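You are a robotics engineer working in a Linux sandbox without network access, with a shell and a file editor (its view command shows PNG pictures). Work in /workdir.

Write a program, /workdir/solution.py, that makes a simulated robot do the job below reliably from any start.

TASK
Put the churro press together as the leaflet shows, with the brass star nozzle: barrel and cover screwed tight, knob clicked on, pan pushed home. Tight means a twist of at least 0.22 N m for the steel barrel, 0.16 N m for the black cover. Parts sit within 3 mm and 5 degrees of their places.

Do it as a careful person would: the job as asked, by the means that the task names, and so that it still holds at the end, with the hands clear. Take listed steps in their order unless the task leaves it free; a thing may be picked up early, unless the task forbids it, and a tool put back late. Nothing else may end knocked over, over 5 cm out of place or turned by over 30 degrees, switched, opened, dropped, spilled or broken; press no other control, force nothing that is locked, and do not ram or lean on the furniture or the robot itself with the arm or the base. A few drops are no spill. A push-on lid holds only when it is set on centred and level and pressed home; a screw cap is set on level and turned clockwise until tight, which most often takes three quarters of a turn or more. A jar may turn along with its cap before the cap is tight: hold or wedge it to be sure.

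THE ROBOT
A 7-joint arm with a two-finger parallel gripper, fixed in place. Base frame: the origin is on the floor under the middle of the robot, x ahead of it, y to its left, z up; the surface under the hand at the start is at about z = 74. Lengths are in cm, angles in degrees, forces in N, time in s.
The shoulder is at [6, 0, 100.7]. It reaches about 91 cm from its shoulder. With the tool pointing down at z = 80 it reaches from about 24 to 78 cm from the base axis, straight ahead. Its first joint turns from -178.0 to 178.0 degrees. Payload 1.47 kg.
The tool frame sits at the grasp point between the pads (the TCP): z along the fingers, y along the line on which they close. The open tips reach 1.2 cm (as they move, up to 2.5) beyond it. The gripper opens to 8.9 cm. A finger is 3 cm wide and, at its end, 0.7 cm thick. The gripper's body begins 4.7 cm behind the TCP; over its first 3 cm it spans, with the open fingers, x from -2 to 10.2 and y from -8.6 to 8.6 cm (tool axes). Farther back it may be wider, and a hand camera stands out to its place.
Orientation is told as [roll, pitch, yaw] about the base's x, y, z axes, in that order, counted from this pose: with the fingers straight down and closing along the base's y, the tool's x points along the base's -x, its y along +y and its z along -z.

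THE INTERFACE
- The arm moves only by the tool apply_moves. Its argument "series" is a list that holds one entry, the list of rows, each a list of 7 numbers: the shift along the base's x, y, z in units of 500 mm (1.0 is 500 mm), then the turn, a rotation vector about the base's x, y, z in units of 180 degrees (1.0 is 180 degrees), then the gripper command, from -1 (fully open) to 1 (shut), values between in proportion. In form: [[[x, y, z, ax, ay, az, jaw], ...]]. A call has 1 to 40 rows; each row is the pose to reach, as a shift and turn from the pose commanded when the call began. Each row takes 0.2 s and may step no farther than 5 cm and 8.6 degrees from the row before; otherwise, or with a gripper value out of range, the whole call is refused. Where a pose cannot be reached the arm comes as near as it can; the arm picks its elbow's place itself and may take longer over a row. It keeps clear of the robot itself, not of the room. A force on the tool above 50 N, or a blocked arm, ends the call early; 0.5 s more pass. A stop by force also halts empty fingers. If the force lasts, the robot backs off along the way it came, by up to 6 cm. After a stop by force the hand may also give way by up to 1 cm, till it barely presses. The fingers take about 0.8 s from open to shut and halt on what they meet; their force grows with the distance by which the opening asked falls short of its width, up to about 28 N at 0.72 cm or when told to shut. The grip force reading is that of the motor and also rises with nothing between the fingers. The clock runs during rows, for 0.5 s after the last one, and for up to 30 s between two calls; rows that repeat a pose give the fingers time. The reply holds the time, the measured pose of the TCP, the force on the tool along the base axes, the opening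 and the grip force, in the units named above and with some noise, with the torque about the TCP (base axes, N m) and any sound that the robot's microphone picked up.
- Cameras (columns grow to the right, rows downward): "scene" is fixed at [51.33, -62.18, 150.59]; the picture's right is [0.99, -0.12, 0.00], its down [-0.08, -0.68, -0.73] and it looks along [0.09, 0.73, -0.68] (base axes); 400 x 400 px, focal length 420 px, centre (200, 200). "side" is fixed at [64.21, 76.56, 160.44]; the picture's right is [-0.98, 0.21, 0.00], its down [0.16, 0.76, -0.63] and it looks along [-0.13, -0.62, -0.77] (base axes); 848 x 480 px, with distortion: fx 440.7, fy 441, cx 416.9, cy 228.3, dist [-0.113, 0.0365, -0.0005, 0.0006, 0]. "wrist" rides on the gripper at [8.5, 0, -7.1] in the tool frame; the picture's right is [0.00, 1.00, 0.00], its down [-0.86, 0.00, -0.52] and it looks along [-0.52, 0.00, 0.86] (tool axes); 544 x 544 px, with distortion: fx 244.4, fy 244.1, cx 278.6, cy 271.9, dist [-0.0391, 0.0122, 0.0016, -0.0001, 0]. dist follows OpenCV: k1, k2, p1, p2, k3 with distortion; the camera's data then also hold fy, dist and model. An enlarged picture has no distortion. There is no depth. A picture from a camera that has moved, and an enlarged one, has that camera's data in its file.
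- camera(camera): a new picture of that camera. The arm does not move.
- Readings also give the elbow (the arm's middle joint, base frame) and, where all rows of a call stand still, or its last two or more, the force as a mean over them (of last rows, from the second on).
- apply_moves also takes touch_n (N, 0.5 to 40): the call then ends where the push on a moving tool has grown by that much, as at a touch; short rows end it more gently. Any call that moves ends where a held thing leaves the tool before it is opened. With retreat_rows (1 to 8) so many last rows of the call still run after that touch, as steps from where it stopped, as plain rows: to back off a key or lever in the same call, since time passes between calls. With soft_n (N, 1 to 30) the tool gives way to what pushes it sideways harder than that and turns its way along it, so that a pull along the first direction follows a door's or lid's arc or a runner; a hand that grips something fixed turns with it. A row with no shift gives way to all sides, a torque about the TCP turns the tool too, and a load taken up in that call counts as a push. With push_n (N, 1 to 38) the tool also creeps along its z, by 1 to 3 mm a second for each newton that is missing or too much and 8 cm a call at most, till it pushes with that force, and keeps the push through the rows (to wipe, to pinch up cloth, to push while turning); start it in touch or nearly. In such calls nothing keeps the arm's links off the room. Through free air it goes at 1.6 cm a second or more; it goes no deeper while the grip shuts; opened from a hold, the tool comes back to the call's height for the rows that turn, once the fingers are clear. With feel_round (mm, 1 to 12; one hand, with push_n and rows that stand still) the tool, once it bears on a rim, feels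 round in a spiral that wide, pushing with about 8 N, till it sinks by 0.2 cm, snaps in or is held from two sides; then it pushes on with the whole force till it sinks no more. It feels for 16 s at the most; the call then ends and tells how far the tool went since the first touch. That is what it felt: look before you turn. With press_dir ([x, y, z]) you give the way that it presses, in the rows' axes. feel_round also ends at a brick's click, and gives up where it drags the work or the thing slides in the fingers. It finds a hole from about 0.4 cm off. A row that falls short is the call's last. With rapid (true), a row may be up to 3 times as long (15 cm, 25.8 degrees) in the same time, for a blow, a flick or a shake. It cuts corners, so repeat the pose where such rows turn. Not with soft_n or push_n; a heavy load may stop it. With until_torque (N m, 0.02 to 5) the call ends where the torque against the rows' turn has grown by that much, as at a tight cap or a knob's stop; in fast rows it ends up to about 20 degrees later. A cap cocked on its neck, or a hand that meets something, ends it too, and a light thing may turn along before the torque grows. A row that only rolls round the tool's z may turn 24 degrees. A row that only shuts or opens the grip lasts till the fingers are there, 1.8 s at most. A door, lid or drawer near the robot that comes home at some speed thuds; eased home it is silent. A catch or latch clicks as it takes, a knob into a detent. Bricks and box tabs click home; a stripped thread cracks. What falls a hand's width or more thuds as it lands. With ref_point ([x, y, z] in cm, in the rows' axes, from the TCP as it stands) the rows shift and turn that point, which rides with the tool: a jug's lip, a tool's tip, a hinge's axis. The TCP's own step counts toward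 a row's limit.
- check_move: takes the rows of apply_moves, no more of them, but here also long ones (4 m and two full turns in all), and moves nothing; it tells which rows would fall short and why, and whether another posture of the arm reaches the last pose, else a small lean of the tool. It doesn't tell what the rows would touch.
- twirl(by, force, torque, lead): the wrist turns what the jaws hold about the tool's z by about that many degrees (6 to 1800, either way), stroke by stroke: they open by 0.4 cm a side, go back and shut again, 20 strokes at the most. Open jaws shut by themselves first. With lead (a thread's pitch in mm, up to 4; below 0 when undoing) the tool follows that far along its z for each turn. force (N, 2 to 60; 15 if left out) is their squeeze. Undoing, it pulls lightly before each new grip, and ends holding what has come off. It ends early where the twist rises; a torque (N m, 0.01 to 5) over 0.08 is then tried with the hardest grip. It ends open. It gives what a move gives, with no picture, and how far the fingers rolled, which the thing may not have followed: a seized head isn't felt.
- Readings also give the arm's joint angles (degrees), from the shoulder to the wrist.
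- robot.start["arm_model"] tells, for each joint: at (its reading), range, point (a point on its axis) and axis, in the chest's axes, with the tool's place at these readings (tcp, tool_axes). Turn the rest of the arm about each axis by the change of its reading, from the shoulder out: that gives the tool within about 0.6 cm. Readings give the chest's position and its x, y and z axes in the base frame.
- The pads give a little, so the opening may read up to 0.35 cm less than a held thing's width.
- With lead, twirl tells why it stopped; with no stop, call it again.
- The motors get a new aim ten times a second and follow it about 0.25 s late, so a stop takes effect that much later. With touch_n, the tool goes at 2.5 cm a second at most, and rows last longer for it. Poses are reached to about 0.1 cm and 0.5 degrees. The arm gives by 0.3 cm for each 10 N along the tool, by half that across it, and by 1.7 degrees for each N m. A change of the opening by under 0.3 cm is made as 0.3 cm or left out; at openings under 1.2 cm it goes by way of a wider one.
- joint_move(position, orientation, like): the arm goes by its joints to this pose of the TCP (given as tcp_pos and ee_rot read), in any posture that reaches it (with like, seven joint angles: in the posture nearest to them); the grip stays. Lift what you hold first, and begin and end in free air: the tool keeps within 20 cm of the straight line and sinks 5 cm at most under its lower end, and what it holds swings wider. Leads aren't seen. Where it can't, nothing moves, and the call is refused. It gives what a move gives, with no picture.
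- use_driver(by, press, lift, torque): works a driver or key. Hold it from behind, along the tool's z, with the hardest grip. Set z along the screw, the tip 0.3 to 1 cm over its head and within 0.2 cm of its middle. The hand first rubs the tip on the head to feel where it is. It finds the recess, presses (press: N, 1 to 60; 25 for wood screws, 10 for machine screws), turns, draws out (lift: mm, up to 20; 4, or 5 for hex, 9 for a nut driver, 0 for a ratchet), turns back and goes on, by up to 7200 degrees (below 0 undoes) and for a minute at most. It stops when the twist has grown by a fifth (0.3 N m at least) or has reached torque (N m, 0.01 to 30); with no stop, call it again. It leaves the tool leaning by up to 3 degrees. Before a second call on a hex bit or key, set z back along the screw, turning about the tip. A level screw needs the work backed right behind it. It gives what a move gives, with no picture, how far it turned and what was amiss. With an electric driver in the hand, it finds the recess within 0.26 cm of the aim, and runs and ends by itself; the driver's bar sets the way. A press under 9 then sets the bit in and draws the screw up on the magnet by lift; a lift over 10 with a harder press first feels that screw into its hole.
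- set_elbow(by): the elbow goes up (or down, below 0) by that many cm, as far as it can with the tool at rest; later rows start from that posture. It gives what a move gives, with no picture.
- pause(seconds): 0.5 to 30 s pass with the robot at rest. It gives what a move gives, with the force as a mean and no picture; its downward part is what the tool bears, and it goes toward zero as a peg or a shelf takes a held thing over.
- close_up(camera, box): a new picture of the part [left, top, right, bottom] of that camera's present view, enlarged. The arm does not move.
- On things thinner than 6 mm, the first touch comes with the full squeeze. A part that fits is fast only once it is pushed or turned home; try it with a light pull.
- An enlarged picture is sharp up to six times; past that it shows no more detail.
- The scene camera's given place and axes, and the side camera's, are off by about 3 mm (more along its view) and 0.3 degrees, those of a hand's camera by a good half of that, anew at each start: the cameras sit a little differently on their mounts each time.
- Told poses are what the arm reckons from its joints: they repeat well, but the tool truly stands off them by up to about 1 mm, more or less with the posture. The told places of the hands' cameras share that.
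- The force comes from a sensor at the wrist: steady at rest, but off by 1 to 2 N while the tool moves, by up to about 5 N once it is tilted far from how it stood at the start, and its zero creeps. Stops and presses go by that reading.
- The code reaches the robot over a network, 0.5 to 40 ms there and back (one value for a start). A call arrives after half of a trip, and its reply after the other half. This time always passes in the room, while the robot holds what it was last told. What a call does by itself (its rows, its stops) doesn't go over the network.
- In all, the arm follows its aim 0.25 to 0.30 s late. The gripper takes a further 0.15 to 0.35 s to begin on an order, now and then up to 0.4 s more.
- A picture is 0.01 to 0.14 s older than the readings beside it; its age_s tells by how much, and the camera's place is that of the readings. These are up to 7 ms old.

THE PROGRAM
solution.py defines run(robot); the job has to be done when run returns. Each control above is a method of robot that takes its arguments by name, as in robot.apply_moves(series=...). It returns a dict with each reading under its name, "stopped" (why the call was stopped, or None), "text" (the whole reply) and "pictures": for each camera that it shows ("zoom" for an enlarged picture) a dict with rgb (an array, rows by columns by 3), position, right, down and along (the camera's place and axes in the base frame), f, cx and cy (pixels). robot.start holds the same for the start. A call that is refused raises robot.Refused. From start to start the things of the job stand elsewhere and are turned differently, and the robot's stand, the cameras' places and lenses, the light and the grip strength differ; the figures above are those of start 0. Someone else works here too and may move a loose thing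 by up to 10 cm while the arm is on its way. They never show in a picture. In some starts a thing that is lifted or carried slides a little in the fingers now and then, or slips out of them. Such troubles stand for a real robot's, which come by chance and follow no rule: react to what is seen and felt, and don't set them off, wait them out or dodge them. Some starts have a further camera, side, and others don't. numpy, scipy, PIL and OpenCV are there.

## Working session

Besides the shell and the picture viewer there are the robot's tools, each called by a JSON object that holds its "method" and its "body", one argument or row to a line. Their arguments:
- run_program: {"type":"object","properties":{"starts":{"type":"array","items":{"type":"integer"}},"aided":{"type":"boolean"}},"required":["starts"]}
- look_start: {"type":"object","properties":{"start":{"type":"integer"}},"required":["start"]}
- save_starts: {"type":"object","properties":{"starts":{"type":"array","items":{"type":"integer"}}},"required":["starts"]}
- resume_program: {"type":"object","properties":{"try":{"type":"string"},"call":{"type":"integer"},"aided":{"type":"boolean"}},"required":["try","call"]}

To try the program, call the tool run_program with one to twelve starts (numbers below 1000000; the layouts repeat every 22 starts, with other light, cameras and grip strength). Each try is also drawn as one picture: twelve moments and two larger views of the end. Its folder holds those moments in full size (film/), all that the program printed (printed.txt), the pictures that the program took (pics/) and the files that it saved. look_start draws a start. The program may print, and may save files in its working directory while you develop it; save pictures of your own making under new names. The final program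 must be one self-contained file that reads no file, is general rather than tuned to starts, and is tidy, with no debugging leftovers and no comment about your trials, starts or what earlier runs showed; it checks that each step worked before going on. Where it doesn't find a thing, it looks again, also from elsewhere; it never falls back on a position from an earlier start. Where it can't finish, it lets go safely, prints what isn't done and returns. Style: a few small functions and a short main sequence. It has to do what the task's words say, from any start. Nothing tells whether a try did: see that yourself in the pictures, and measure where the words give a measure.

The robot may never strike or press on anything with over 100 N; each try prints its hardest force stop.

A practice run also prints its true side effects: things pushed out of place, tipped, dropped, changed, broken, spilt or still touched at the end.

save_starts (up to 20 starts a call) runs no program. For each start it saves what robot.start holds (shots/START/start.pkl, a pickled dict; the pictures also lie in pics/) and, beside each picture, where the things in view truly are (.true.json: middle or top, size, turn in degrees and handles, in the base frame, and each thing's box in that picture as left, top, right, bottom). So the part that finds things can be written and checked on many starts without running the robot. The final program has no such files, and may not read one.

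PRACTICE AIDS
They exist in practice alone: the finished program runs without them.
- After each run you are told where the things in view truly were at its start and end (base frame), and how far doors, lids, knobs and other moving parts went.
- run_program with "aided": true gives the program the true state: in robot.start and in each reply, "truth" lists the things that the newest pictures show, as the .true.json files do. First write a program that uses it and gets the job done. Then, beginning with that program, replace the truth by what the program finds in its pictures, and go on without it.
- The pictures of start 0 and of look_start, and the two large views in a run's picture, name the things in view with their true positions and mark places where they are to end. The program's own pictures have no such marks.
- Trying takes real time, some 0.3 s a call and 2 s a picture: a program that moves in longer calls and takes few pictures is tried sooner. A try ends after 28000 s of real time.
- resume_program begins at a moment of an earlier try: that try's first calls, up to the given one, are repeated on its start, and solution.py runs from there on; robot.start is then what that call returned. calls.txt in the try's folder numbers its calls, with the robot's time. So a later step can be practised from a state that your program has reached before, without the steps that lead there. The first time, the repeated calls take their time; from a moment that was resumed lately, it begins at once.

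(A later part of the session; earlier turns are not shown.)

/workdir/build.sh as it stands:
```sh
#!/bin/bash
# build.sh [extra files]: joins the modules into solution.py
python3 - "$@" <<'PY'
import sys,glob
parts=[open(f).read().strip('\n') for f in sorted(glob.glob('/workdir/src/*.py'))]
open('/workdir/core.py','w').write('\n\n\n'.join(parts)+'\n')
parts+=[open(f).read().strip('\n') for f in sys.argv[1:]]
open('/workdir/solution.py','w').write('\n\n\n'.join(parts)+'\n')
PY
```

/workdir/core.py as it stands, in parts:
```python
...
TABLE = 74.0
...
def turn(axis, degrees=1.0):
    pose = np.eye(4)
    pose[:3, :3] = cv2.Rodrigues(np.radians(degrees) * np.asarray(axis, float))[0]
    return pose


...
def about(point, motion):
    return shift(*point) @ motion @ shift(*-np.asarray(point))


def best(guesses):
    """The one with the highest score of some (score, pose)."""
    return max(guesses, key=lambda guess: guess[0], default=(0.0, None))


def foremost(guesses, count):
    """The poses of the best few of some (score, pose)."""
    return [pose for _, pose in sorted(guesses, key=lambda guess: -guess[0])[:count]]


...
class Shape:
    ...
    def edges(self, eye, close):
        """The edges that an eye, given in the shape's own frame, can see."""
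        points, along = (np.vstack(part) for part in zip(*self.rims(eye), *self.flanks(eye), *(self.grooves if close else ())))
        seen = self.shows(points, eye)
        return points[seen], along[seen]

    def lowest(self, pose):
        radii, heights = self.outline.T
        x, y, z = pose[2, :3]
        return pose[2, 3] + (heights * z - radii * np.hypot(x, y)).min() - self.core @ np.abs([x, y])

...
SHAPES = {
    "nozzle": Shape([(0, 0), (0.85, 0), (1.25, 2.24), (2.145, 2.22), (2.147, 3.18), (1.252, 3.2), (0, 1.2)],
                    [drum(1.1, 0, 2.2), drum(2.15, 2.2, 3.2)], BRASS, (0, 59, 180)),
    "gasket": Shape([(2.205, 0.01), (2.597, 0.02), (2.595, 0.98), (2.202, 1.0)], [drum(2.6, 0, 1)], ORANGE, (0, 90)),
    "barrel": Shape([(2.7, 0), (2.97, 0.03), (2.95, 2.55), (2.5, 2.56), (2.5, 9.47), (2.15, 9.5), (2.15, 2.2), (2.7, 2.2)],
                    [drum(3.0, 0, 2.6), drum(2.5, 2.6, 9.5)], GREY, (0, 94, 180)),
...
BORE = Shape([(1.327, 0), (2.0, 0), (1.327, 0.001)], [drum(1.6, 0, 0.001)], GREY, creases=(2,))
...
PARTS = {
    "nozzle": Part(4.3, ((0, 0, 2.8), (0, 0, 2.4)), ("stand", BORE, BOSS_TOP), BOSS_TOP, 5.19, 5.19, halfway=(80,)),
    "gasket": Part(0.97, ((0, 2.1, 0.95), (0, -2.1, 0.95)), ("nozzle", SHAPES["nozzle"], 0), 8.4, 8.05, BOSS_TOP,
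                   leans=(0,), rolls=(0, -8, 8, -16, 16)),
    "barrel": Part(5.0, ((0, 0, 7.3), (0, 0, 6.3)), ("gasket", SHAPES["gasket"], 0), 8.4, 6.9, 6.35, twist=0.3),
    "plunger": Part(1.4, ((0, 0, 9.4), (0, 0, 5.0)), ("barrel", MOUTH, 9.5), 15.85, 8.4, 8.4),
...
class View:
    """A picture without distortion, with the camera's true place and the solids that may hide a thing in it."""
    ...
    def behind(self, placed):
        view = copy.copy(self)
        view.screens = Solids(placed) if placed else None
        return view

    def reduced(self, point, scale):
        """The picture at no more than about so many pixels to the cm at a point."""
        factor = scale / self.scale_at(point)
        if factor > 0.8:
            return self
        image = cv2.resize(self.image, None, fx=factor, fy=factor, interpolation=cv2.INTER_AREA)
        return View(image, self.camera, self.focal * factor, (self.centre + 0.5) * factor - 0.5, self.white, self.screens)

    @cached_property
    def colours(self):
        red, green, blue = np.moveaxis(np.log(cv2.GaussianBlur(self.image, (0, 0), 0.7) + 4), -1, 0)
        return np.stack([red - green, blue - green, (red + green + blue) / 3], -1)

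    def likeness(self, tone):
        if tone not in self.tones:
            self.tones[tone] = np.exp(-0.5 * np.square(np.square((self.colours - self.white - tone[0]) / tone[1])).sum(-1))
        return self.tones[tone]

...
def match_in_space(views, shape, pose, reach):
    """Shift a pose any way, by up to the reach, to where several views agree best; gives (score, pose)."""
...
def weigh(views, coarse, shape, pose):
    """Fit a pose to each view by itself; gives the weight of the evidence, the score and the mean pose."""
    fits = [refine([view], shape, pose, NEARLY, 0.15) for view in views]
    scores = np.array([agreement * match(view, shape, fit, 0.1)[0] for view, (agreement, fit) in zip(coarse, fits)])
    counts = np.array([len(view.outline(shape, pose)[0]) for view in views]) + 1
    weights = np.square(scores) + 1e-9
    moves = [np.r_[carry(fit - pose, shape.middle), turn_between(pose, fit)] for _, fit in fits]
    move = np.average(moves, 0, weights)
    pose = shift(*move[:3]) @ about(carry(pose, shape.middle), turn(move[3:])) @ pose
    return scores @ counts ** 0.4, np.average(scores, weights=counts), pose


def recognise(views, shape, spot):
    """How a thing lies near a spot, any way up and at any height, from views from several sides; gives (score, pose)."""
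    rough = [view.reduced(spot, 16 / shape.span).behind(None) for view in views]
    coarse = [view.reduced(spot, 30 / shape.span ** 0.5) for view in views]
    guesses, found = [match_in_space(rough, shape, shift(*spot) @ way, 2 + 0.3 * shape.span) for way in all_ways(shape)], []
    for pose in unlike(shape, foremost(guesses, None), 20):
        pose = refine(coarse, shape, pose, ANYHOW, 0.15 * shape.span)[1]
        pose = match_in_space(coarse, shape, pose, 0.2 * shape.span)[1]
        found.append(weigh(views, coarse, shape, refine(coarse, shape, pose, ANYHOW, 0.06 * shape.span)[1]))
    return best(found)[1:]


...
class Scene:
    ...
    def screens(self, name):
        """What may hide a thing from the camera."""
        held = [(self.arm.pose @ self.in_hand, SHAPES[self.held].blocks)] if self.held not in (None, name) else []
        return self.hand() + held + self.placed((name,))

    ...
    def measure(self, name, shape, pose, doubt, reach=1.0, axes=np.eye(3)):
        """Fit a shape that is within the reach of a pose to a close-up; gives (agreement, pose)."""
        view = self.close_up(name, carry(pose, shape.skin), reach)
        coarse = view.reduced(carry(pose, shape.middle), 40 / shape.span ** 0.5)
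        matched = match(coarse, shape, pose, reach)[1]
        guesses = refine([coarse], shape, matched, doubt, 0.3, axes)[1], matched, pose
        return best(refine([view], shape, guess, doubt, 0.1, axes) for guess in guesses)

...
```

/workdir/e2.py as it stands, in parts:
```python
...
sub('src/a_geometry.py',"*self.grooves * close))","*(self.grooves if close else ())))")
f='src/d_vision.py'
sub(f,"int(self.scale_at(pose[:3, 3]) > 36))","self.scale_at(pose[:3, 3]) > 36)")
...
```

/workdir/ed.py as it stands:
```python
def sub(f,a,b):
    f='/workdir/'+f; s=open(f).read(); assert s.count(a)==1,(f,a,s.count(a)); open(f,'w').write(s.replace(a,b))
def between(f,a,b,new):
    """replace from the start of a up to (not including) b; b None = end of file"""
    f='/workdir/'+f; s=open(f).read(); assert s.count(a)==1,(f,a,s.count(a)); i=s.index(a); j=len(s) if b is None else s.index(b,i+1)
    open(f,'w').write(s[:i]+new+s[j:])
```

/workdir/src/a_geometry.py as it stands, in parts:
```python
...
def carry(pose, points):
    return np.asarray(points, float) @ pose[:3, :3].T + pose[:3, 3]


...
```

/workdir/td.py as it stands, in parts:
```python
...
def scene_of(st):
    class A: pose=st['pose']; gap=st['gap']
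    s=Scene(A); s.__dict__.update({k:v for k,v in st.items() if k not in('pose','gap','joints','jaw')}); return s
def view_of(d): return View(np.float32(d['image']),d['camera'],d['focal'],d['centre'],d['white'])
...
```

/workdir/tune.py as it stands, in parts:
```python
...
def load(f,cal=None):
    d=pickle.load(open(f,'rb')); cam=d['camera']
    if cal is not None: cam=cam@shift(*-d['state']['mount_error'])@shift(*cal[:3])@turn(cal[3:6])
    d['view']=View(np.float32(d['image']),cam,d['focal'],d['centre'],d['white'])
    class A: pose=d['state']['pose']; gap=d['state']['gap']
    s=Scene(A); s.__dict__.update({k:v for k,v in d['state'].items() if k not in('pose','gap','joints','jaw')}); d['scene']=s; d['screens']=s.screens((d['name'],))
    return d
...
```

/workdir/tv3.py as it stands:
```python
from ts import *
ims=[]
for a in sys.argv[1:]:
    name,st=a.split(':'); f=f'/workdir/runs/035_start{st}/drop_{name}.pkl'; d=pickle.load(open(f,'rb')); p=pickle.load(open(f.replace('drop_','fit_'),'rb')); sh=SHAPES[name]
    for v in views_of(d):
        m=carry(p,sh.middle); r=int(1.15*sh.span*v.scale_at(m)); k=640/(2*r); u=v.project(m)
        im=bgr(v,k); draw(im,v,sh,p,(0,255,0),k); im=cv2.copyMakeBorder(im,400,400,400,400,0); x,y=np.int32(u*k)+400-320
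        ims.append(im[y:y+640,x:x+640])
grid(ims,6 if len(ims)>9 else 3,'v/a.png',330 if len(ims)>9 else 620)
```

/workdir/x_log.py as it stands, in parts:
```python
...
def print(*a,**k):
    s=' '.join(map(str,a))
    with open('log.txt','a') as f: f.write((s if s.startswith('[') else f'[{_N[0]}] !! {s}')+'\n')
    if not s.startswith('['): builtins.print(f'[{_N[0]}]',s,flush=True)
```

```bash
cd /workdir && sleep 45; tail -12 v/ts.txt; python3 tv3.py pan:11 barrel:6 barrel:8
```

```text
035:11 pan     z76.2 t149 BAD 0.38 e[ 0.2  0.  -0.3] a-39 low -0.99 t15 | cover 0.04 | plunger 0.06
035:12 pan     z75.2 t4   ok  0.68 e[ 0.  -0.1 -0.1] a-1 low -0.03 t14 | barrel 0.12 | cover 0.09
035: 2 pan     z76.5 t135 ok  0.36 e[0.2 0.2 0. ] a+1 low 0.01 t13 | barrel 0.08 | cover 0.07
035: 5 pan     z74.9 t0   ok  0.62 e[-0.1 -0.1  0. ] a+1 low -0.07 t14 | cover 0.06 | disc 0.04
035: 6 pan     z74.9 t0   ok  0.62 e[ 0.3 -0.1 -0.1] a+1 low -0.13 t14 | gasket 0.08 | plunger 0.08
035: 9 pan     z75.3 t5   ok  0.64 e[-0.3  0.  -0.1] a-0 low 0.02 t16 | barrel 0.19 | gasket 0.08
035: 0 plunger z75.3 t98  ok  0.57 e[ 0.1 -0.1  0.1] a-1 low -0.08 t5 | disc 0.05 | nozzle 0.04
035: 1 plunger z75.3 t98  ok  0.55 e[ 0.1 -0.   0. ] a-1 low -0.11 t6 | nozzle 0.02 | disc 0.05
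035:11 plunger z75.3 t98  ok  0.29 e[ 0.3 -0.2  0. ] a-0 low -0.06 t6 | knob 0.04 | pan 0.21
035:12 plunger z75.3 t98  ok  0.30 e[-0.2  0.  -0.2] a+0 low -0.29 t6 | disc 0.07 | pan 0.23
035: 2 plunger z75.3 t98  ok  0.55 e[0.1 0.1 0.2] a-1 low 0.03 t6 | pan 0.09 | knob 0.02
035: 5 plunger z75.3 t98  ok  0.61 e[-0.1 -0.  -0. ] a-1 low -0.19 t6 | disc 0.03 | barrel 0.04
```

View /workdir/v/a.png

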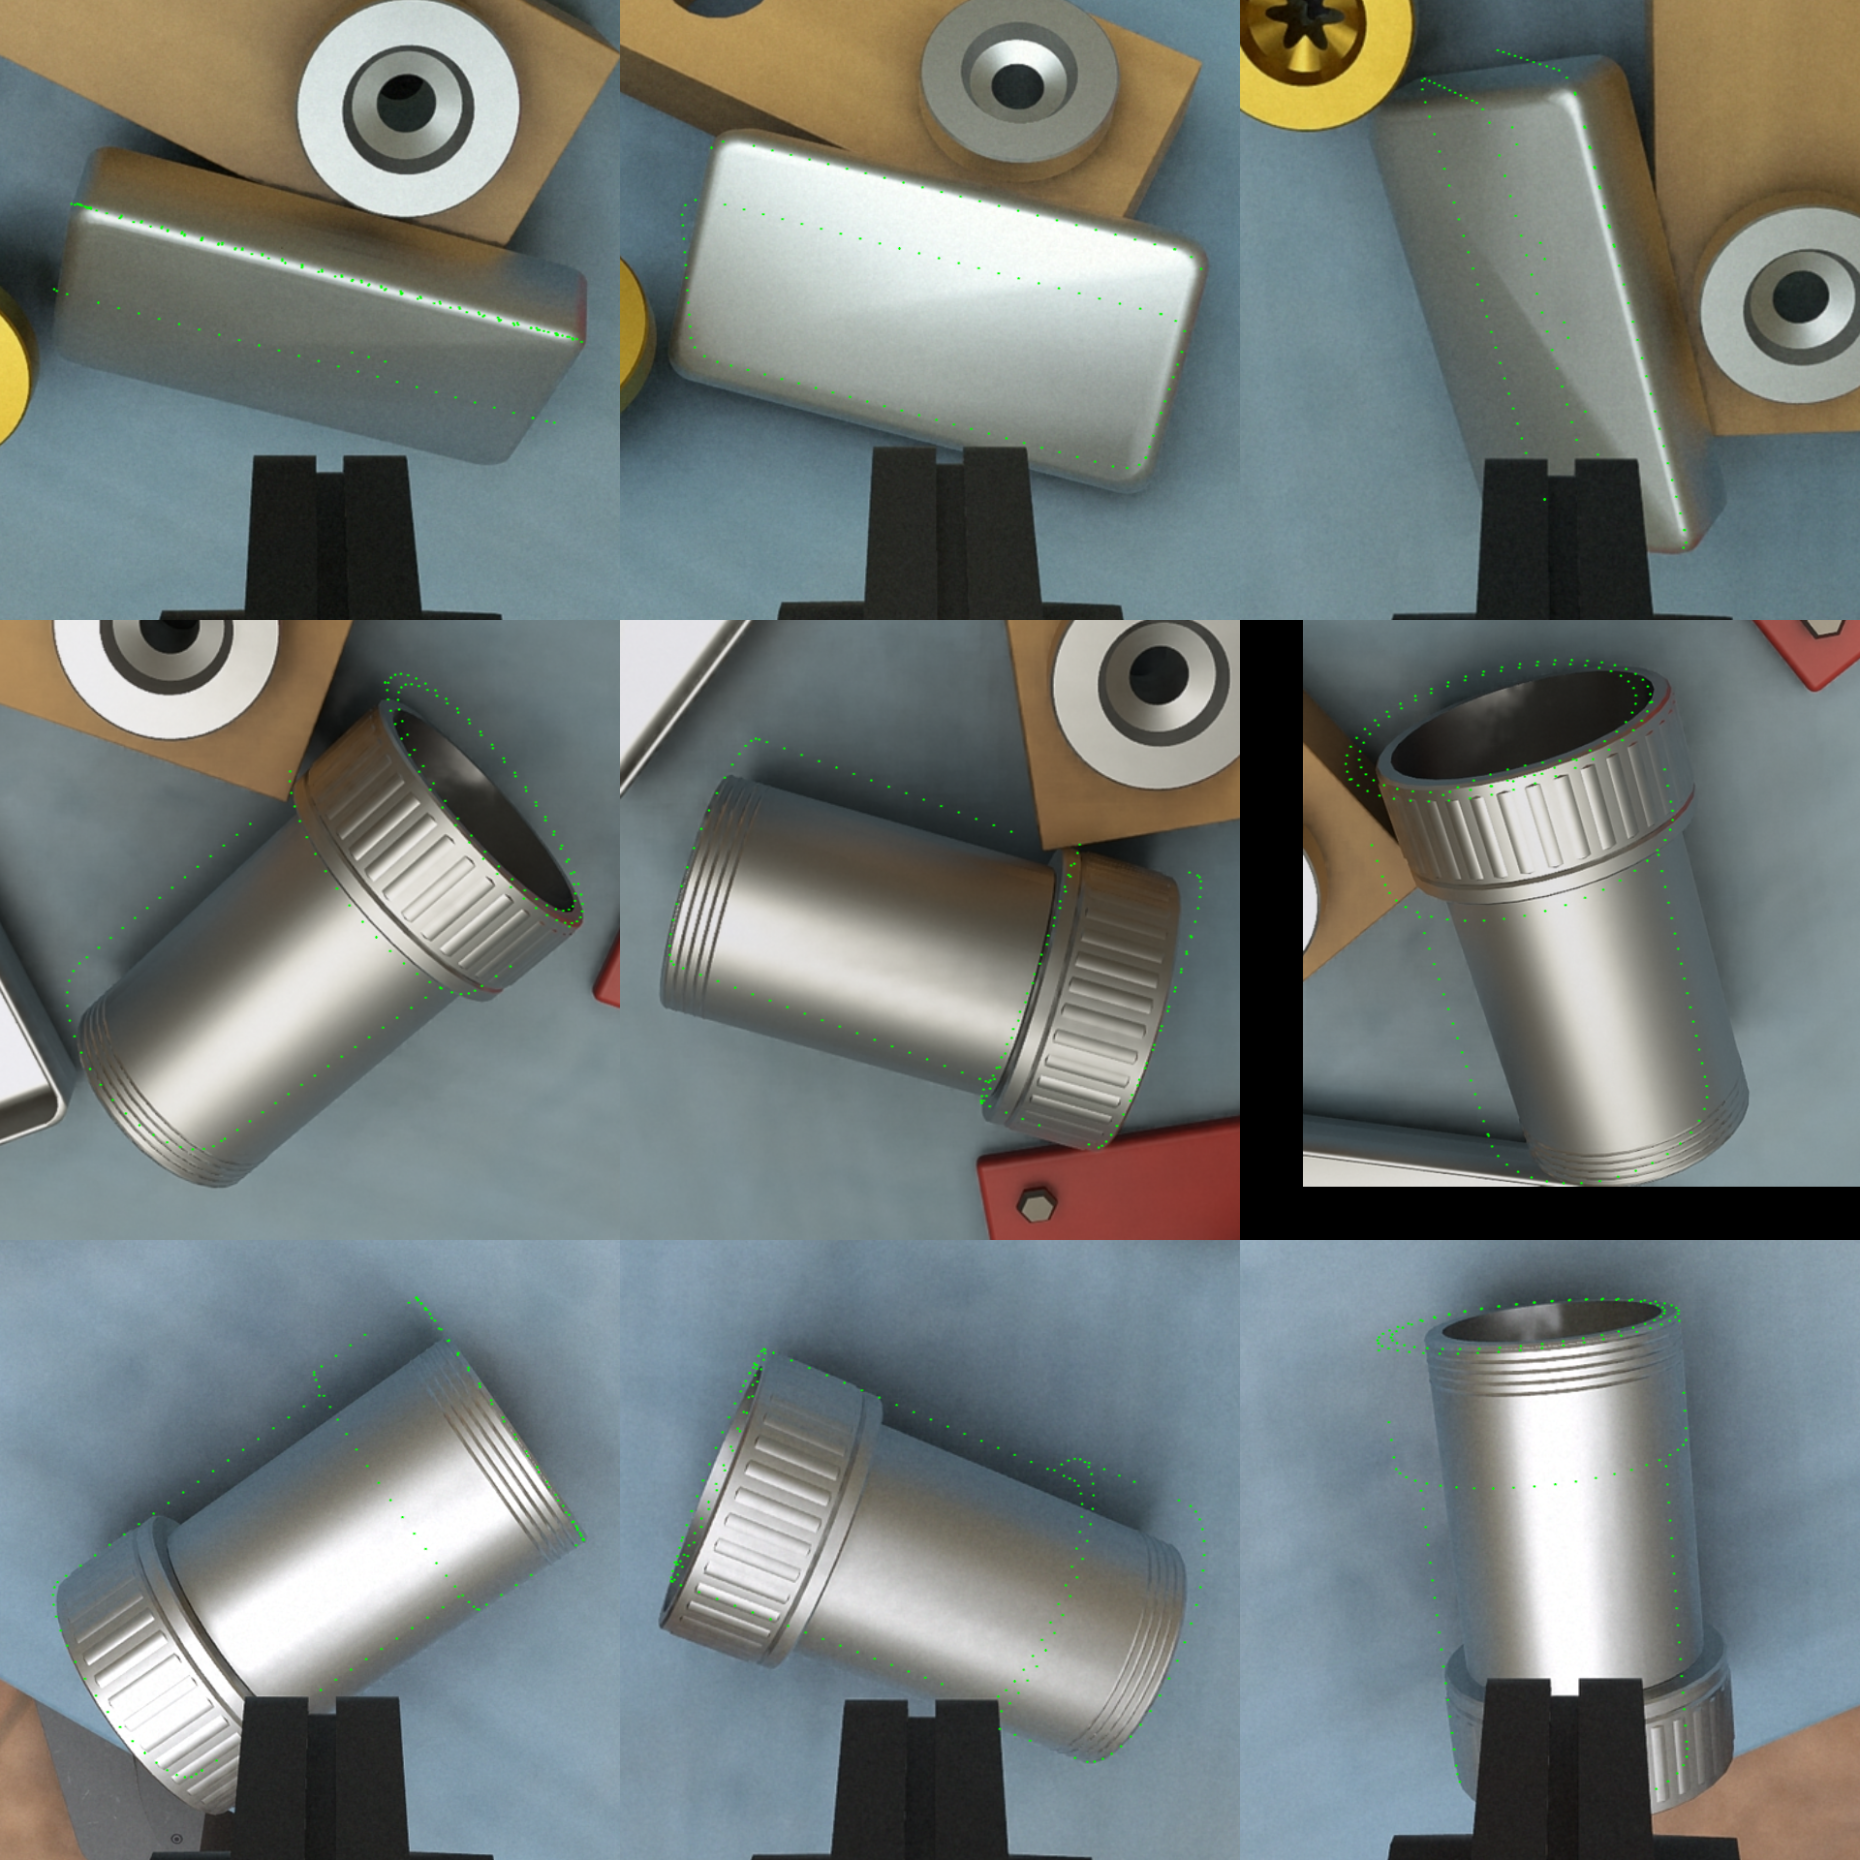

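```bash
cd /workdir && python3 - <<'E'
from ed import *
f='src/d_vision.py'
sub(f,'''        """The picture at no more than about so many pixels to the cm at a point."""''','''        """The picture at no more than about so many pixels to the cm at a point; its grain keeps the sharpest edges."""''')
between(f,"        image = cv2.resize(self.image, None, fx=factor","    @cached_property\n    def colours",'''        weighted = self.grain * np.abs(self.grain) ** 3
        image, grain = (cv2.resize(layers, None, fx=factor, fy=factor, interpolation=cv2.INTER_AREA)
                        for layers in (self.image, np.dstack([weighted.real, weighted.imag, np.abs(self.grain) ** 3])))
        view = View(image, self.camera, self.focal * factor, (self.centre + 0.5) * factor - 0.5, self.white, self.screens)
        view.grain = (grain[..., 0] + 1j * grain[..., 1]) / (grain[..., 2] + 1e-9)
        return view

''')
sub(f,"    return scores @ counts ** 0.4, np","    scores *= np.exp(-min(shape.lowest(pose) - TABLE + 0.3, 0) ** 2 / 0.5)\n    return scores @ counts ** 0.4, np")
E
./build.sh; OMP_NUM_THREADS=1 python3 ts.py barrel plunger 11/drop_pan 2/drop_pan;  sed -i 's/pose = refine(coarse, shape, pose, ANYHOW, 0.15 \* shape.span)/pose = refine(views, shape, pose, ANYHOW, 0.12 * shape.span)/' core.py; echo; OMP_NUM_THREADS=1 python3 ts.py barrel plunger 11/drop_pan 2/drop_pan
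```

```text
035: 0 barrel  z77.2 t99  ok  0.36 e[ 0.1 -0.1 -0.1] a-1 low -0.02 t15
035: 1 barrel  z76.8 t94  ok  0.40 e[ 0.1  0.  -0. ] a-1 low -0.03 t15
035:11 barrel  z76.8 t94  ok  0.36 e[ 0.1  0.  -0. ] a-1 low -0.02 t11
035:12 barrel  z77.0 t98  ok  0.39 e[-0. -0.  0.] a-1 low -0.06 t11
035: 2 barrel  z76.8 t94  ok  0.36 e[ 0.1 -0.1 -0.2] a-0 low -0.18 t7
035: 6 barrel  z76.8 t94  ok  0.40 e[ 0.1 -0.  -0.1] a-1 low -0.08 t7
035: 7 barrel  z76.8 t94  ok  0.38 e[ 0.1 -0.  -0. ] a-0 low -0.05 t8
035: 8 barrel  z76.8 t94  ok  0.36 e[-0.1 -0.1  0. ] a-1 low -0.01 t8
035: 9 barrel  z79.3 t0   ok  0.35 e[-0.3  0.  -0.1] a+0 low 0.43 t7
035:11 pan     z76.2 t149 ok  0.39 e[ 0.1 -0.  -0.1] a+1 low 0.02 t17
035:12 pan     z75.2 t4   ok  0.61 e[-0.  -0.1 -0.2] a+0 low -0.12 t16
035: 2 pan     z76.5 t135 ok  0.33 e[0.3 0.2 0. ] a+1 low 0.03 t16
035: 0 plunger z75.3 t98  ok  0.56 e[ 0.1 -0.1  0.1] a-1 low -0.08 t5
035: 1 plunger z75.3 t98  ok  0.56 e[ 0.1 -0.   0. ] a-1 low -0.11 t5
035:11 plunger z75.3 t98  ok  0.22 e[ 0.3 -0.3  0.1] a-1 low -0.07 t6
035:12 plunger z75.3 t98  ok  0.50 e[-0.1 -0.  -0.1] a-0 low -0.21 t6
035: 2 plunger z75.3 t98  ok  0.32 e[0.1 0.2 0.1] a-0 low 0.05 t6
035: 5 plunger z75.3 t98  ok  0.56 e[-0.1 -0.  -0. ] a-1 low -0.19 t5
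035: 6 plunger z75.3 t98  ok  0.31 e[ 0.2 -0.  -0.2] a+0 low -0.25 t6
035: 7 plunger z75.3 t98  ok  0.18 e[ 0.2 -0.1 -0.4] a+4 low -0.86 t6
035: 8 plunger z75.9 t98  ok  0.24 e[ 0.1 -0.  -0.2] a+0 low 0.32 t6
035: 9 plunger z75.3 t98  ok  0.15 e[-0.1  0.3 -0.4] a+3 low -0.80 t6

035: 0 barrel  z77.2 t99  ok  0.24 e[ 0.1 -0.1 -0.2] a-4 low 0.12 t7
035: 1 barrel  z76.8 t94  ok  0.40 e[ 0.2  0.  -0. ] a-1 low -0.04 t8
035:11 barrel  z76.8 t94  ok  0.37 e[0.1 0.  0. ] a-1 low -0.02 t7
035:12 barrel  z77.0 t98  ok  0.39 e[-0. -0.  0.] a-1 low -0.06 t7
035: 2 barrel  z76.8 t94  ok  0.36 e[ 0.1 -0.1 -0.2] a-0 low -0.18 t7
035: 6 barrel  z76.8 t94  ok  0.40 e[ 0.1 -0.  -0.1] a-1 low -0.08 t7
035: 7 barrel  z76.8 t94  ok  0.38 e[ 0.1 -0.  -0. ] a-0 low -0.05 t8
035: 8 barrel  z76.8 t94  ok  0.34 e[-0.1 -0.1  0. ] a-1 low -0.00 t8
035: 9 barrel  z79.3 t0   ok  0.35 e[-0.3  0.  -0.1] a+0 low 0.43 t7
035:11 pan     z76.2 t149 ok  0.39 e[ 0.1 -0.  -0.1] a+1 low 0.02 t16
035:12 pan     z75.2 t4   ok  0.62 e[-0.  -0.1 -0.1] a-0 low -0.09 t16
035: 2 pan     z76.5 t135 ok  0.33 e[0.3 0.2 0. ] a+1 low 0.02 t16
035: 0 plunger z75.3 t98  ok  0.56 e[ 0.1 -0.1  0.1] a-1 low -0.08 t6
035: 1 plunger z75.3 t98  ok  0.56 e[ 0.1 -0.   0. ] a-1 low -0.11 t6
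035:11 plunger z75.3 t98  ok  0.52 e[ 0.1 -0.   0.1] a-0 low -0.04 t6
035:12 plunger z75.3 t98  ok  0.50 e[-0.1 -0.  -0.1] a-0 low -0.21 t6
035: 2 plunger z75.3 t98  ok  0.26 e[0.1 0.1 0.6] a-2 low 0.31 t6
035: 5 plunger z75.3 t98  ok  0.56 e[-0.1 -0.  -0. ] a-1 low -0.19 t6
035: 6 plunger z75.3 t98  ok  0.58 e[ 0.1 -0.   0.1] a-1 low -0.06 t6
035: 7 plunger z75.3 t98  ok  0.30 e[ 0.1 -0.1 -0.3] a+2 low -0.48 t6
035: 8 plunger z75.9 t98  ok  0.24 e[ 0.1 -0.  -0.2] a+0 low 0.32 t6
035: 9 plunger z75.3 t98  ok  0.57 e[-0.2  0.2  0.1] a+0 low 0.03 t6
```

```bash
cd /workdir && cat t3.py | head -40; ls runs/034*/m*.pkl | wc -l; ls runs/034*/i*.pkl | wc -l
```

```text
from tune import *
import subprocess
def again(f,shape):
    d=load(f); s=d['scene']; s.close_up=lambda *a:d['view']
    a,p=s.measure(d['name'],shape,d['guess'],d['doubt'],d['reach'],d['axes']); return d,a,p
if __name__=='__main__':
  ims=[]
  for f in sorted(glob.glob('runs/03*/log.txt')):
    for l in open(f):
        m=re.match(r'\[(\d+)\] +measure (plunger|stand|barrel)  ([\d.]+) at \[(.*?)\]',l)
        if not m: continue
        z=float(m[4].split()[2]); shape=BORE if m[2]=='stand' else PIN if abs(z-91.8)<.01 else MOUTH if abs(z-89.85)<.01 else None
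        if shape is None: continue
        d,a,p=again(f.replace('log.txt',f'm{int(m[1]):03d}.pkl'),shape)
        if shape is PIN or abs(a-float(m[3]))>.05 or distance(p,d['fit'])>.03: print(f[5:16],m[1],m[2],m[3],round(a,2),(p[:3,3]-d['guess'][:3,3]).round(2),(d['fit'][:3,3]-d['guess'][:3,3]).round(2))
        if shape is PIN: im=bgr(d['view']); draw(im,d['view'],shape,p,d['screens']); ims.append(im[130:,65:-65])
  grid(ims,5,'v/a.png',380)
347
904
```

```bash
cd /workdir && cat > tm.py <<'E'
# re-measures the logged close-ups with the present code; compares with the logged fit
from td import *
import sys,collections
def kind(d):
    n,z=d['name'],d['guess'][2,3]; st=d['state']
    if n=='stand': return BORE,'bore'
    if n==st['held']: return SHAPES[n],n+' held'
    if st['held']:
        sh=PARTS[st['held']].mate[1]; return sh,n+' mate'
    return SHAPES[n],n+(' fitted' if n in st['fitted'] else ' loose')
def one(f):
    d=pickle.load(open(f,'rb')); s=scene_of(d['state']); v=view_of(d).behind(s.screens(d['name'])); s.close_up=lambda *a:v
    sh,k=kind(d); a,p=s.measure(d['name'],sh,d['guess'],d['doubt'],d['reach'],d['axes'])
    return k,f,a,p,sh.middle
if __name__=='__main__':
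    fs=sorted(glob.glob('/workdir/runs/03[24]*/m*.pkl'))
    with Pool(2) as P: R=P.map(one,fs,8)
    pickle.dump(R,open(f'v/M_{sys.argv[1]}.pkl','wb'))
    B={r[1]:r for r in pickle.load(open(f'v/M_{sys.argv[2]}.pkl','rb'))} if len(sys.argv)>2 else None
    G=collections.defaultdict(list)
    for k,f,a,p,m in R:
        b,q=(B[f][2],B[f][3]) if B else (a,pickle.load(open(f,'rb'))['fit'])
        G[k].append((a,b,np.linalg.norm(carry(p,m)-carry(q,m)),f[14:-4]))
    for k in sorted(G):
        g=G[k]; A=np.array([x[:3] for x in g])
        print(f"{k:15} n{len(g):<3} ag {A[:,0].mean():.2f} min {A[:,0].min():.2f} was {A[:,1].mean():.2f} min {A[:,1].min():.2f} moved {np.median(A[:,2]):.3f}",[(x[3],round(float(x[0]),2),round(float(x[1]),2),round(float(x[2]),2)) for x in g if x[2]>0.12][:4])
E
./build.sh; time OMP_NUM_THREADS=1 python3 tm.py a
```

```text
barrel fitted   n17  ag 0.82 min 0.78 was 0.82 min 0.78 moved 0.000 []
barrel held     n41  ag 0.78 min 0.34 was 0.78 min 0.34 moved 0.000 [('032_start3/m136', 0.34, 0.34, 0.29), ('032_start4/m100', 0.44, 0.44, 0.79), ('032_start4/m151', 0.37, 0.37, 0.43)]
barrel loose    n46  ag 0.75 min 0.47 was 0.75 min 0.47 moved 0.000 []
barrel mate     n32  ag 0.94 min 0.00 was 0.94 min 0.00 moved 0.000 []
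bore            n72  ag 1.00 min 1.00 was 1.00 min 1.00 moved 0.000 []
cover fitted    n15  ag 0.93 min 0.89 was 0.93 min 0.89 moved 0.000 []
cover held      n17  ag 0.94 min 0.90 was 0.94 min 0.90 moved 0.000 []
cover loose     n17  ag 0.90 min 0.53 was 0.90 min 0.53 moved 0.000 []
disc fitted     n15  ag 0.97 min 0.94 was 0.97 min 0.94 moved 0.000 []
disc held       n17  ag 0.91 min 0.40 was 0.91 min 0.40 moved 0.000 []
disc loose      n18  ag 0.92 min 0.63 was 0.92 min 0.63 moved 0.000 []
gasket fitted   n17  ag 0.96 min 0.92 was 0.96 min 0.92 moved 0.000 []
gasket held     n18  ag 0.86 min 0.55 was 0.86 min 0.55 moved 0.000 []
gasket loose    n22  ag 0.89 min 0.49 was 0.89 min 0.49 moved 0.000 []
gasket mate     n19  ag 0.97 min 0.90 was 0.97 min 0.90 moved 0.000 []
knob fitted     n14  ag 0.93 min 0.88 was 0.93 min 0.88 moved 0.088 []
knob held       n14  ag 0.94 min 0.90 was 0.94 min 0.90 moved 0.067 []
knob loose      n14  ag 0.95 min 0.72 was 0.95 min 0.72 moved 0.013 []
nozzle fitted   n18  ag 0.89 min 0.84 was 0.89 min 0.84 moved 0.000 []
nozzle held     n21  ag 0.81 min 0.45 was 0.81 min 0.45 moved 0.000 []
nozzle loose    n22  ag 0.86 min 0.30 was 0.86 min 0.30 moved 0.000 []
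nozzle mate     n18  ag 0.90 min 0.84 was 0.90 min 0.84 moved 0.000 []
pan fitted      n13  ag 0.71 min 0.59 was 0.71 min 0.59 moved 0.002 [('032_start11/m281', 0.7, 0.7, 0.22), ('032_start8/m305', 0.7, 0.7, 0.15)]
pan held        n31  ag 0.73 min 0.42 was 0.73 min 0.42 moved 0.004 [('032_start8/m296', 0.78, 0.78, 0.14), ('032_start9/m313', 0.74, 0.74, 0.23), ('034_start14/m475', 0.44, 0.44, 0.88), ('034_start14/m526', 0.71, 0.71, 0.13)]
pan loose       n38  ag 0.69 min 0.39 was 0.69 min 0.39 moved 0.000 [('032_start10/m313', 0.53, 0.53, 0.17), ('032_start4/m347', 0.86, 0.86, 0.12), ('032_start8/m274', 0.47, 0.47, 0.44), ('032_start8/m275', 0.47, 0.47, 0.4)]
plunger fitted  n15  ag 0.95 min 0.90 was 0.95 min 0.90 moved 0.002 []
plunger held    n20  ag 0.89 min 0.74 was 0.89 min 0.74 moved 0.210 [('032_start10/m151', 0.9, 0.9, 0.23), ('032_start11/m150', 0.92, 0.92, 0.21), ('032_start3/m213', 0.91, 0.91, 0.19), ('032_start5/m158', 0.96, 0.96, 0.18)]
plunger loose   n21  ag 0.84 min 0.46 was 0.84 min 0.46 moved 0.040 [('034_start13/m137', 0.83, 0.83, 0.16), ('034_start20/m366', 0.46, 0.46, 0.94), ('034_start20/m398', 0.49, 0.49, 0.4), ('034_start20/m571', 0.56, 0.56, 0.42)]
plunger mate    n29  ag 0.93 min 0.84 was 0.93 min 0.84 moved 0.000 []
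real	0m42.442s
user	1m19.153s
sys	0m2.952s
```

```bash
cd /workdir && cp src/d_vision.py v/d_vision_a.py && python3 - <<'E'
from ed import *
f='src/d_vision.py'
between(f,"        steps = np.arange(-reach - 2, reach + 2.1, 0.5)","        lines = pixels",'''        steps = np.arange(-reach - 5, reach + 5.1, 0.5)
''')
between(f,"        slopes = np.linalg.norm(gaussian_filter1d","def sum_over",'''        sharp, soft = (np.linalg.norm(gaussian_filter1d(profiles, blur, axis=1, order=1), axis=2) for blur in (2, 7))
        slopes, steps = np.maximum(sharp - 0.7 * soft, 0), steps[10:-10]
        before, here, after = slopes[:, 9:-11], slopes[:, 10:-10], slopes[:, 11:-9]
        merit = np.sqrt(here) * np.exp(-(steps / reach) ** 2) * (here > before) * (here >= after)
        peak = np.arange(len(pixels)), merit.argmax(1)
        between = (after - before)[peak] / (np.abs(2 * here - before - after)[peak] + 1e-6)
        contrast = (merit[peak] > 0) * here[peak] / (0.0045 * (profiles.mean((1, 2)) + 40))
        return steps[peak[1]] + 0.25 * np.clip(between, -1, 1), contrast ** 2 / (1 + contrast ** 2)


''')
E
./build.sh; OMP_NUM_THREADS=1 python3 tm.py b a;  OMP_NUM_THREADS=1 python3 ts.py barrel plunger
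```

```text
barrel fitted   n17  ag 0.80 min 0.76 was 0.82 min 0.78 moved 0.001 []
barrel held     n41  ag 0.76 min 0.31 was 0.78 min 0.34 moved 0.001 [('032_start4/m100', 0.47, 0.44, 0.14), ('032_start4/m174', 0.42, 0.46, 0.18), ('034_start20/m135', 0.76, 0.81, 0.14)]
barrel loose    n46  ag 0.72 min 0.39 was 0.75 min 0.47 moved 0.001 []
barrel mate     n32  ag 0.94 min 0.00 was 0.94 min 0.00 moved 0.000 []
bore            n72  ag 1.00 min 1.00 was 1.00 min 1.00 moved 0.000 []
cover fitted    n15  ag 0.91 min 0.85 was 0.93 min 0.89 moved 0.001 []
cover held      n17  ag 0.92 min 0.89 was 0.94 min 0.90 moved 0.002 []
cover loose     n17  ag 0.89 min 0.47 was 0.90 min 0.53 moved 0.000 []
disc fitted     n15  ag 0.97 min 0.94 was 0.97 min 0.94 moved 0.000 []
disc held       n17  ag 0.90 min 0.39 was 0.91 min 0.40 moved 0.002 []
disc loose      n18  ag 0.90 min 0.55 was 0.92 min 0.63 moved 0.000 []
gasket fitted   n17  ag 0.95 min 0.90 was 0.96 min 0.92 moved 0.001 []
gasket held     n18  ag 0.84 min 0.54 was 0.86 min 0.55 moved 0.002 []
gasket loose    n22  ag 0.87 min 0.43 was 0.89 min 0.49 moved 0.000 []
gasket mate     n19  ag 0.97 min 0.88 was 0.97 min 0.90 moved 0.000 []
knob fitted     n14  ag 0.91 min 0.85 was 0.93 min 0.88 moved 0.001 []
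knob held       n14  ag 0.91 min 0.88 was 0.94 min 0.90 moved 0.001 []
knob loose      n14  ag 0.93 min 0.71 was 0.95 min 0.72 moved 0.001 []
nozzle fitted   n18  ag 0.88 min 0.81 was 0.89 min 0.84 moved 0.004 []
nozzle held     n21  ag 0.79 min 0.38 was 0.81 min 0.45 moved 0.004 []
nozzle loose    n22  ag 0.83 min 0.28 was 0.86 min 0.30 moved 0.000 [('034_start21/m027', 0.28, 0.3, 0.13)]
nozzle mate     n18  ag 0.90 min 0.82 was 0.90 min 0.84 moved 0.000 []
pan fitted      n13  ag 0.69 min 0.61 was 0.71 min 0.59 moved 0.020 [('032_start8/m305', 0.66, 0.7, 0.13), ('034_start19/m346', 0.7, 0.72, 0.13)]
pan held        n31  ag 0.69 min 0.37 was 0.73 min 0.42 moved 0.015 [('032_start10/m321', 0.62, 0.74, 0.14), ('034_start14/m399', 0.63, 0.77, 0.14), ('034_start14/m478', 0.39, 0.42, 0.15), ('034_start15/m311', 0.62, 0.68, 0.23)]
pan loose       n38  ag 0.65 min 0.32 was 0.69 min 0.39 moved 0.003 [('032_start10/m313', 0.47, 0.53, 0.31)]
plunger fitted  n15  ag 0.94 min 0.85 was 0.95 min 0.90 moved 0.001 []
plunger held    n20  ag 0.88 min 0.73 was 0.89 min 0.74 moved 0.005 []
plunger loose   n21  ag 0.83 min 0.40 was 0.84 min 0.46 moved 0.000 []
plunger mate    n29  ag 0.92 min 0.83 was 0.93 min 0.84 moved 0.000 []
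035: 0 barrel  z77.2 t99  ok  0.35 e[ 0.1 -0.1 -0.1] a-1 low -0.02 t7
035: 1 barrel  z76.8 t94  ok  0.39 e[ 0.2  0.  -0. ] a-1 low -0.03 t7
035:11 barrel  z76.8 t94  ok  0.34 e[ 0.1  0.  -0. ] a-1 low -0.02 t7
035:12 barrel  z77.0 t98  ok  0.38 e[-0. -0.  0.] a-1 low -0.06 t7
035: 2 barrel  z76.8 t94  ok  0.35 e[ 0.1 -0.1 -0.2] a-0 low -0.18 t7
035: 6 barrel  z76.8 t94  ok  0.39 e[ 0.1 -0.  -0.1] a-1 low -0.10 t7
035: 7 barrel  z76.8 t94  ok  0.36 e[ 0.1 -0.  -0. ] a-0 low -0.05 t8
035: 8 barrel  z76.8 t94  ok  0.34 e[-0.1 -0.1  0. ] a-1 low 0.00 t8
035: 9 barrel  z79.3 t0   ok  0.35 e[-0.3  0.  -0.1] a+0 low 0.43 t7
035: 0 plunger z75.3 t98  ok  0.56 e[ 0.1 -0.1  0.1] a-0 low -0.07 t6
035: 1 plunger z75.3 t98  ok  0.56 e[ 0.1 -0.   0. ] a-1 low -0.11 t6
035:11 plunger z75.3 t98  ok  0.21 e[ 0.3 -0.2  0.1] a-1 low -0.04 t6
035:12 plunger z75.3 t98  ok  0.49 e[-0.1 -0.  -0.1] a-0 low -0.21 t6
035: 2 plunger z75.3 t98  ok  0.50 e[0.1 0.  0.2] a-1 low 0.01 t6
035: 5 plunger z75.3 t98  ok  0.56 e[-0.1 -0.  -0. ] a-1 low -0.19 t6
035: 6 plunger z75.3 t98  ok  0.44 e[ 0.2 -0.1  0.2] a-1 low -0.06 t6
035: 7 plunger z75.3 t98  ok  0.32 e[ 0.1  0.2 -0.1] a+0 low -0.14 t6
035: 8 plunger z75.9 t98  ok  0.27 e[ 0.1 -0.  -0.2] a+1 low 0.35 t7
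035: 9 plunger z75.3 t98  ok  0.42 e[-0.2  0.2  0.1] a-1 low -0.10 t6
```

```bash
cd /workdir && cp v/d_vision_a.py src/d_vision.py && python3 - <<'E'
from ed import *
f='src/d_vision.py'
sub(f,'''    return best(found)[1:]
''','''    nearby = [best(found)[2] @ about(shape.middle, turn((x, y, 0), 2.5)) for x in range(-2, 3) for y in range(-2, 3)]
    for pose in foremost([match_in_space(coarse, shape, pose, 0.7) for pose in nearby], 4):
        found.append(weigh(views, coarse, shape, pose))
    return best(found)[1:]
''')
E
./build.sh; OMP_NUM_THREADS=1 python3 ts.py plunger;  sed -i 's/pose = refine(coarse, shape, pose, ANYHOW, 0.15 \* shape.span)/pose = refine(views, shape, pose, ANYHOW, 0.12 * shape.span)/' core.py; echo; OMP_NUM_THREADS=1 python3 ts.py plunger barrel
```

```text
035: 0 plunger z75.3 t98  ok  0.56 e[ 0.1 -0.1  0.1] a-1 low -0.08 t6
035: 1 plunger z75.3 t98  ok  0.57 e[ 0.1 -0.   0.1] a-1 low -0.06 t6
035:11 plunger z75.3 t98  ok  0.52 e[ 0.1 -0.   0. ] a-0 low -0.08 t5
035:12 plunger z75.3 t98  ok  0.50 e[-0.1 -0.  -0.1] a-0 low -0.21 t6
035: 2 plunger z75.3 t98  ok  0.50 e[0.1 0.  0.2] a-1 low 0.02 t6
035: 5 plunger z75.3 t98  ok  0.56 e[-0.1 -0.  -0. ] a-1 low -0.20 t6
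035: 6 plunger z75.3 t98  ok  0.56 e[ 0.1 -0.1  0.1] a-2 low -0.15 t6
035: 7 plunger z75.3 t98  ok  0.37 e[ 0.  -0.  -0.2] a+2 low -0.35 t7
035: 8 plunger z75.9 t98  ok  0.45 e[-0. -0.  0.] a-1 low 0.49 t6
035: 9 plunger z75.3 t98  ok  0.57 e[-0.2  0.2  0. ] a+0 low -0.04 t6

035: 0 barrel  z77.2 t99  ok  0.35 e[ 0.1 -0.1 -0.1] a-1 low 0.01 t8
035: 1 barrel  z76.8 t94  ok  0.43 e[ 0.2 -0.  -0.1] a-0 low -0.06 t8
035:11 barrel  z76.8 t94  ok  0.37 e[ 0.1  0.  -0. ] a-1 low -0.03 t7
035:12 barrel  z77.0 t98  ok  0.39 e[-0. -0. -0.] a-1 low -0.08 t7
035: 2 barrel  z76.8 t94  ok  0.37 e[ 0.1 -0.  -0.2] a-2 low -0.25 t7
035: 6 barrel  z76.8 t94  ok  0.40 e[ 0.1 -0.  -0.1] a-1 low -0.08 t7
035: 7 barrel  z76.8 t94  ok  0.39 e[ 0.1 -0.  -0.1] a-0 low -0.07 t9
035: 8 barrel  z76.8 t94  ok  0.38 e[-0.  -0.1  0. ] a+1 low -0.06 t9
035: 9 barrel  z79.3 t0   ok  0.35 e[-0.3 -0.  -0.1] a+0 low 0.41 t8
035: 0 plunger z75.3 t98  ok  0.56 e[ 0.1 -0.1  0. ] a-1 low -0.11 t6
035: 1 plunger z75.3 t98  ok  0.57 e[ 0.1 -0.   0.1] a-1 low -0.06 t6
035:11 plunger z75.3 t98  ok  0.52 e[ 0.1 -0.   0.1] a-0 low -0.04 t7
035:12 plunger z75.3 t98  ok  0.50 e[-0.1 -0.  -0.1] a-0 low -0.21 t7
035: 2 plunger z75.3 t98  ok  0.50 e[0.1 0.  0.2] a-1 low 0.01 t7
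035: 5 plunger z75.3 t98  ok  0.56 e[-0.1 -0.  -0. ] a-1 low -0.20 t7
035: 6 plunger z75.3 t98  ok  0.58 e[ 0.1 -0.   0.1] a-1 low -0.06 t7
035: 7 plunger z75.3 t98  ok  0.46 e[ 0.1 -0.  -0.1] a+1 low -0.22 t7
035: 8 plunger z75.9 t98  ok  0.44 e[-0. -0.  0.] a-1 low 0.49 t8
035: 9 plunger z75.3 t98  ok  0.57 e[-0.2  0.2  0.1] a+0 low -0.01 t7
```

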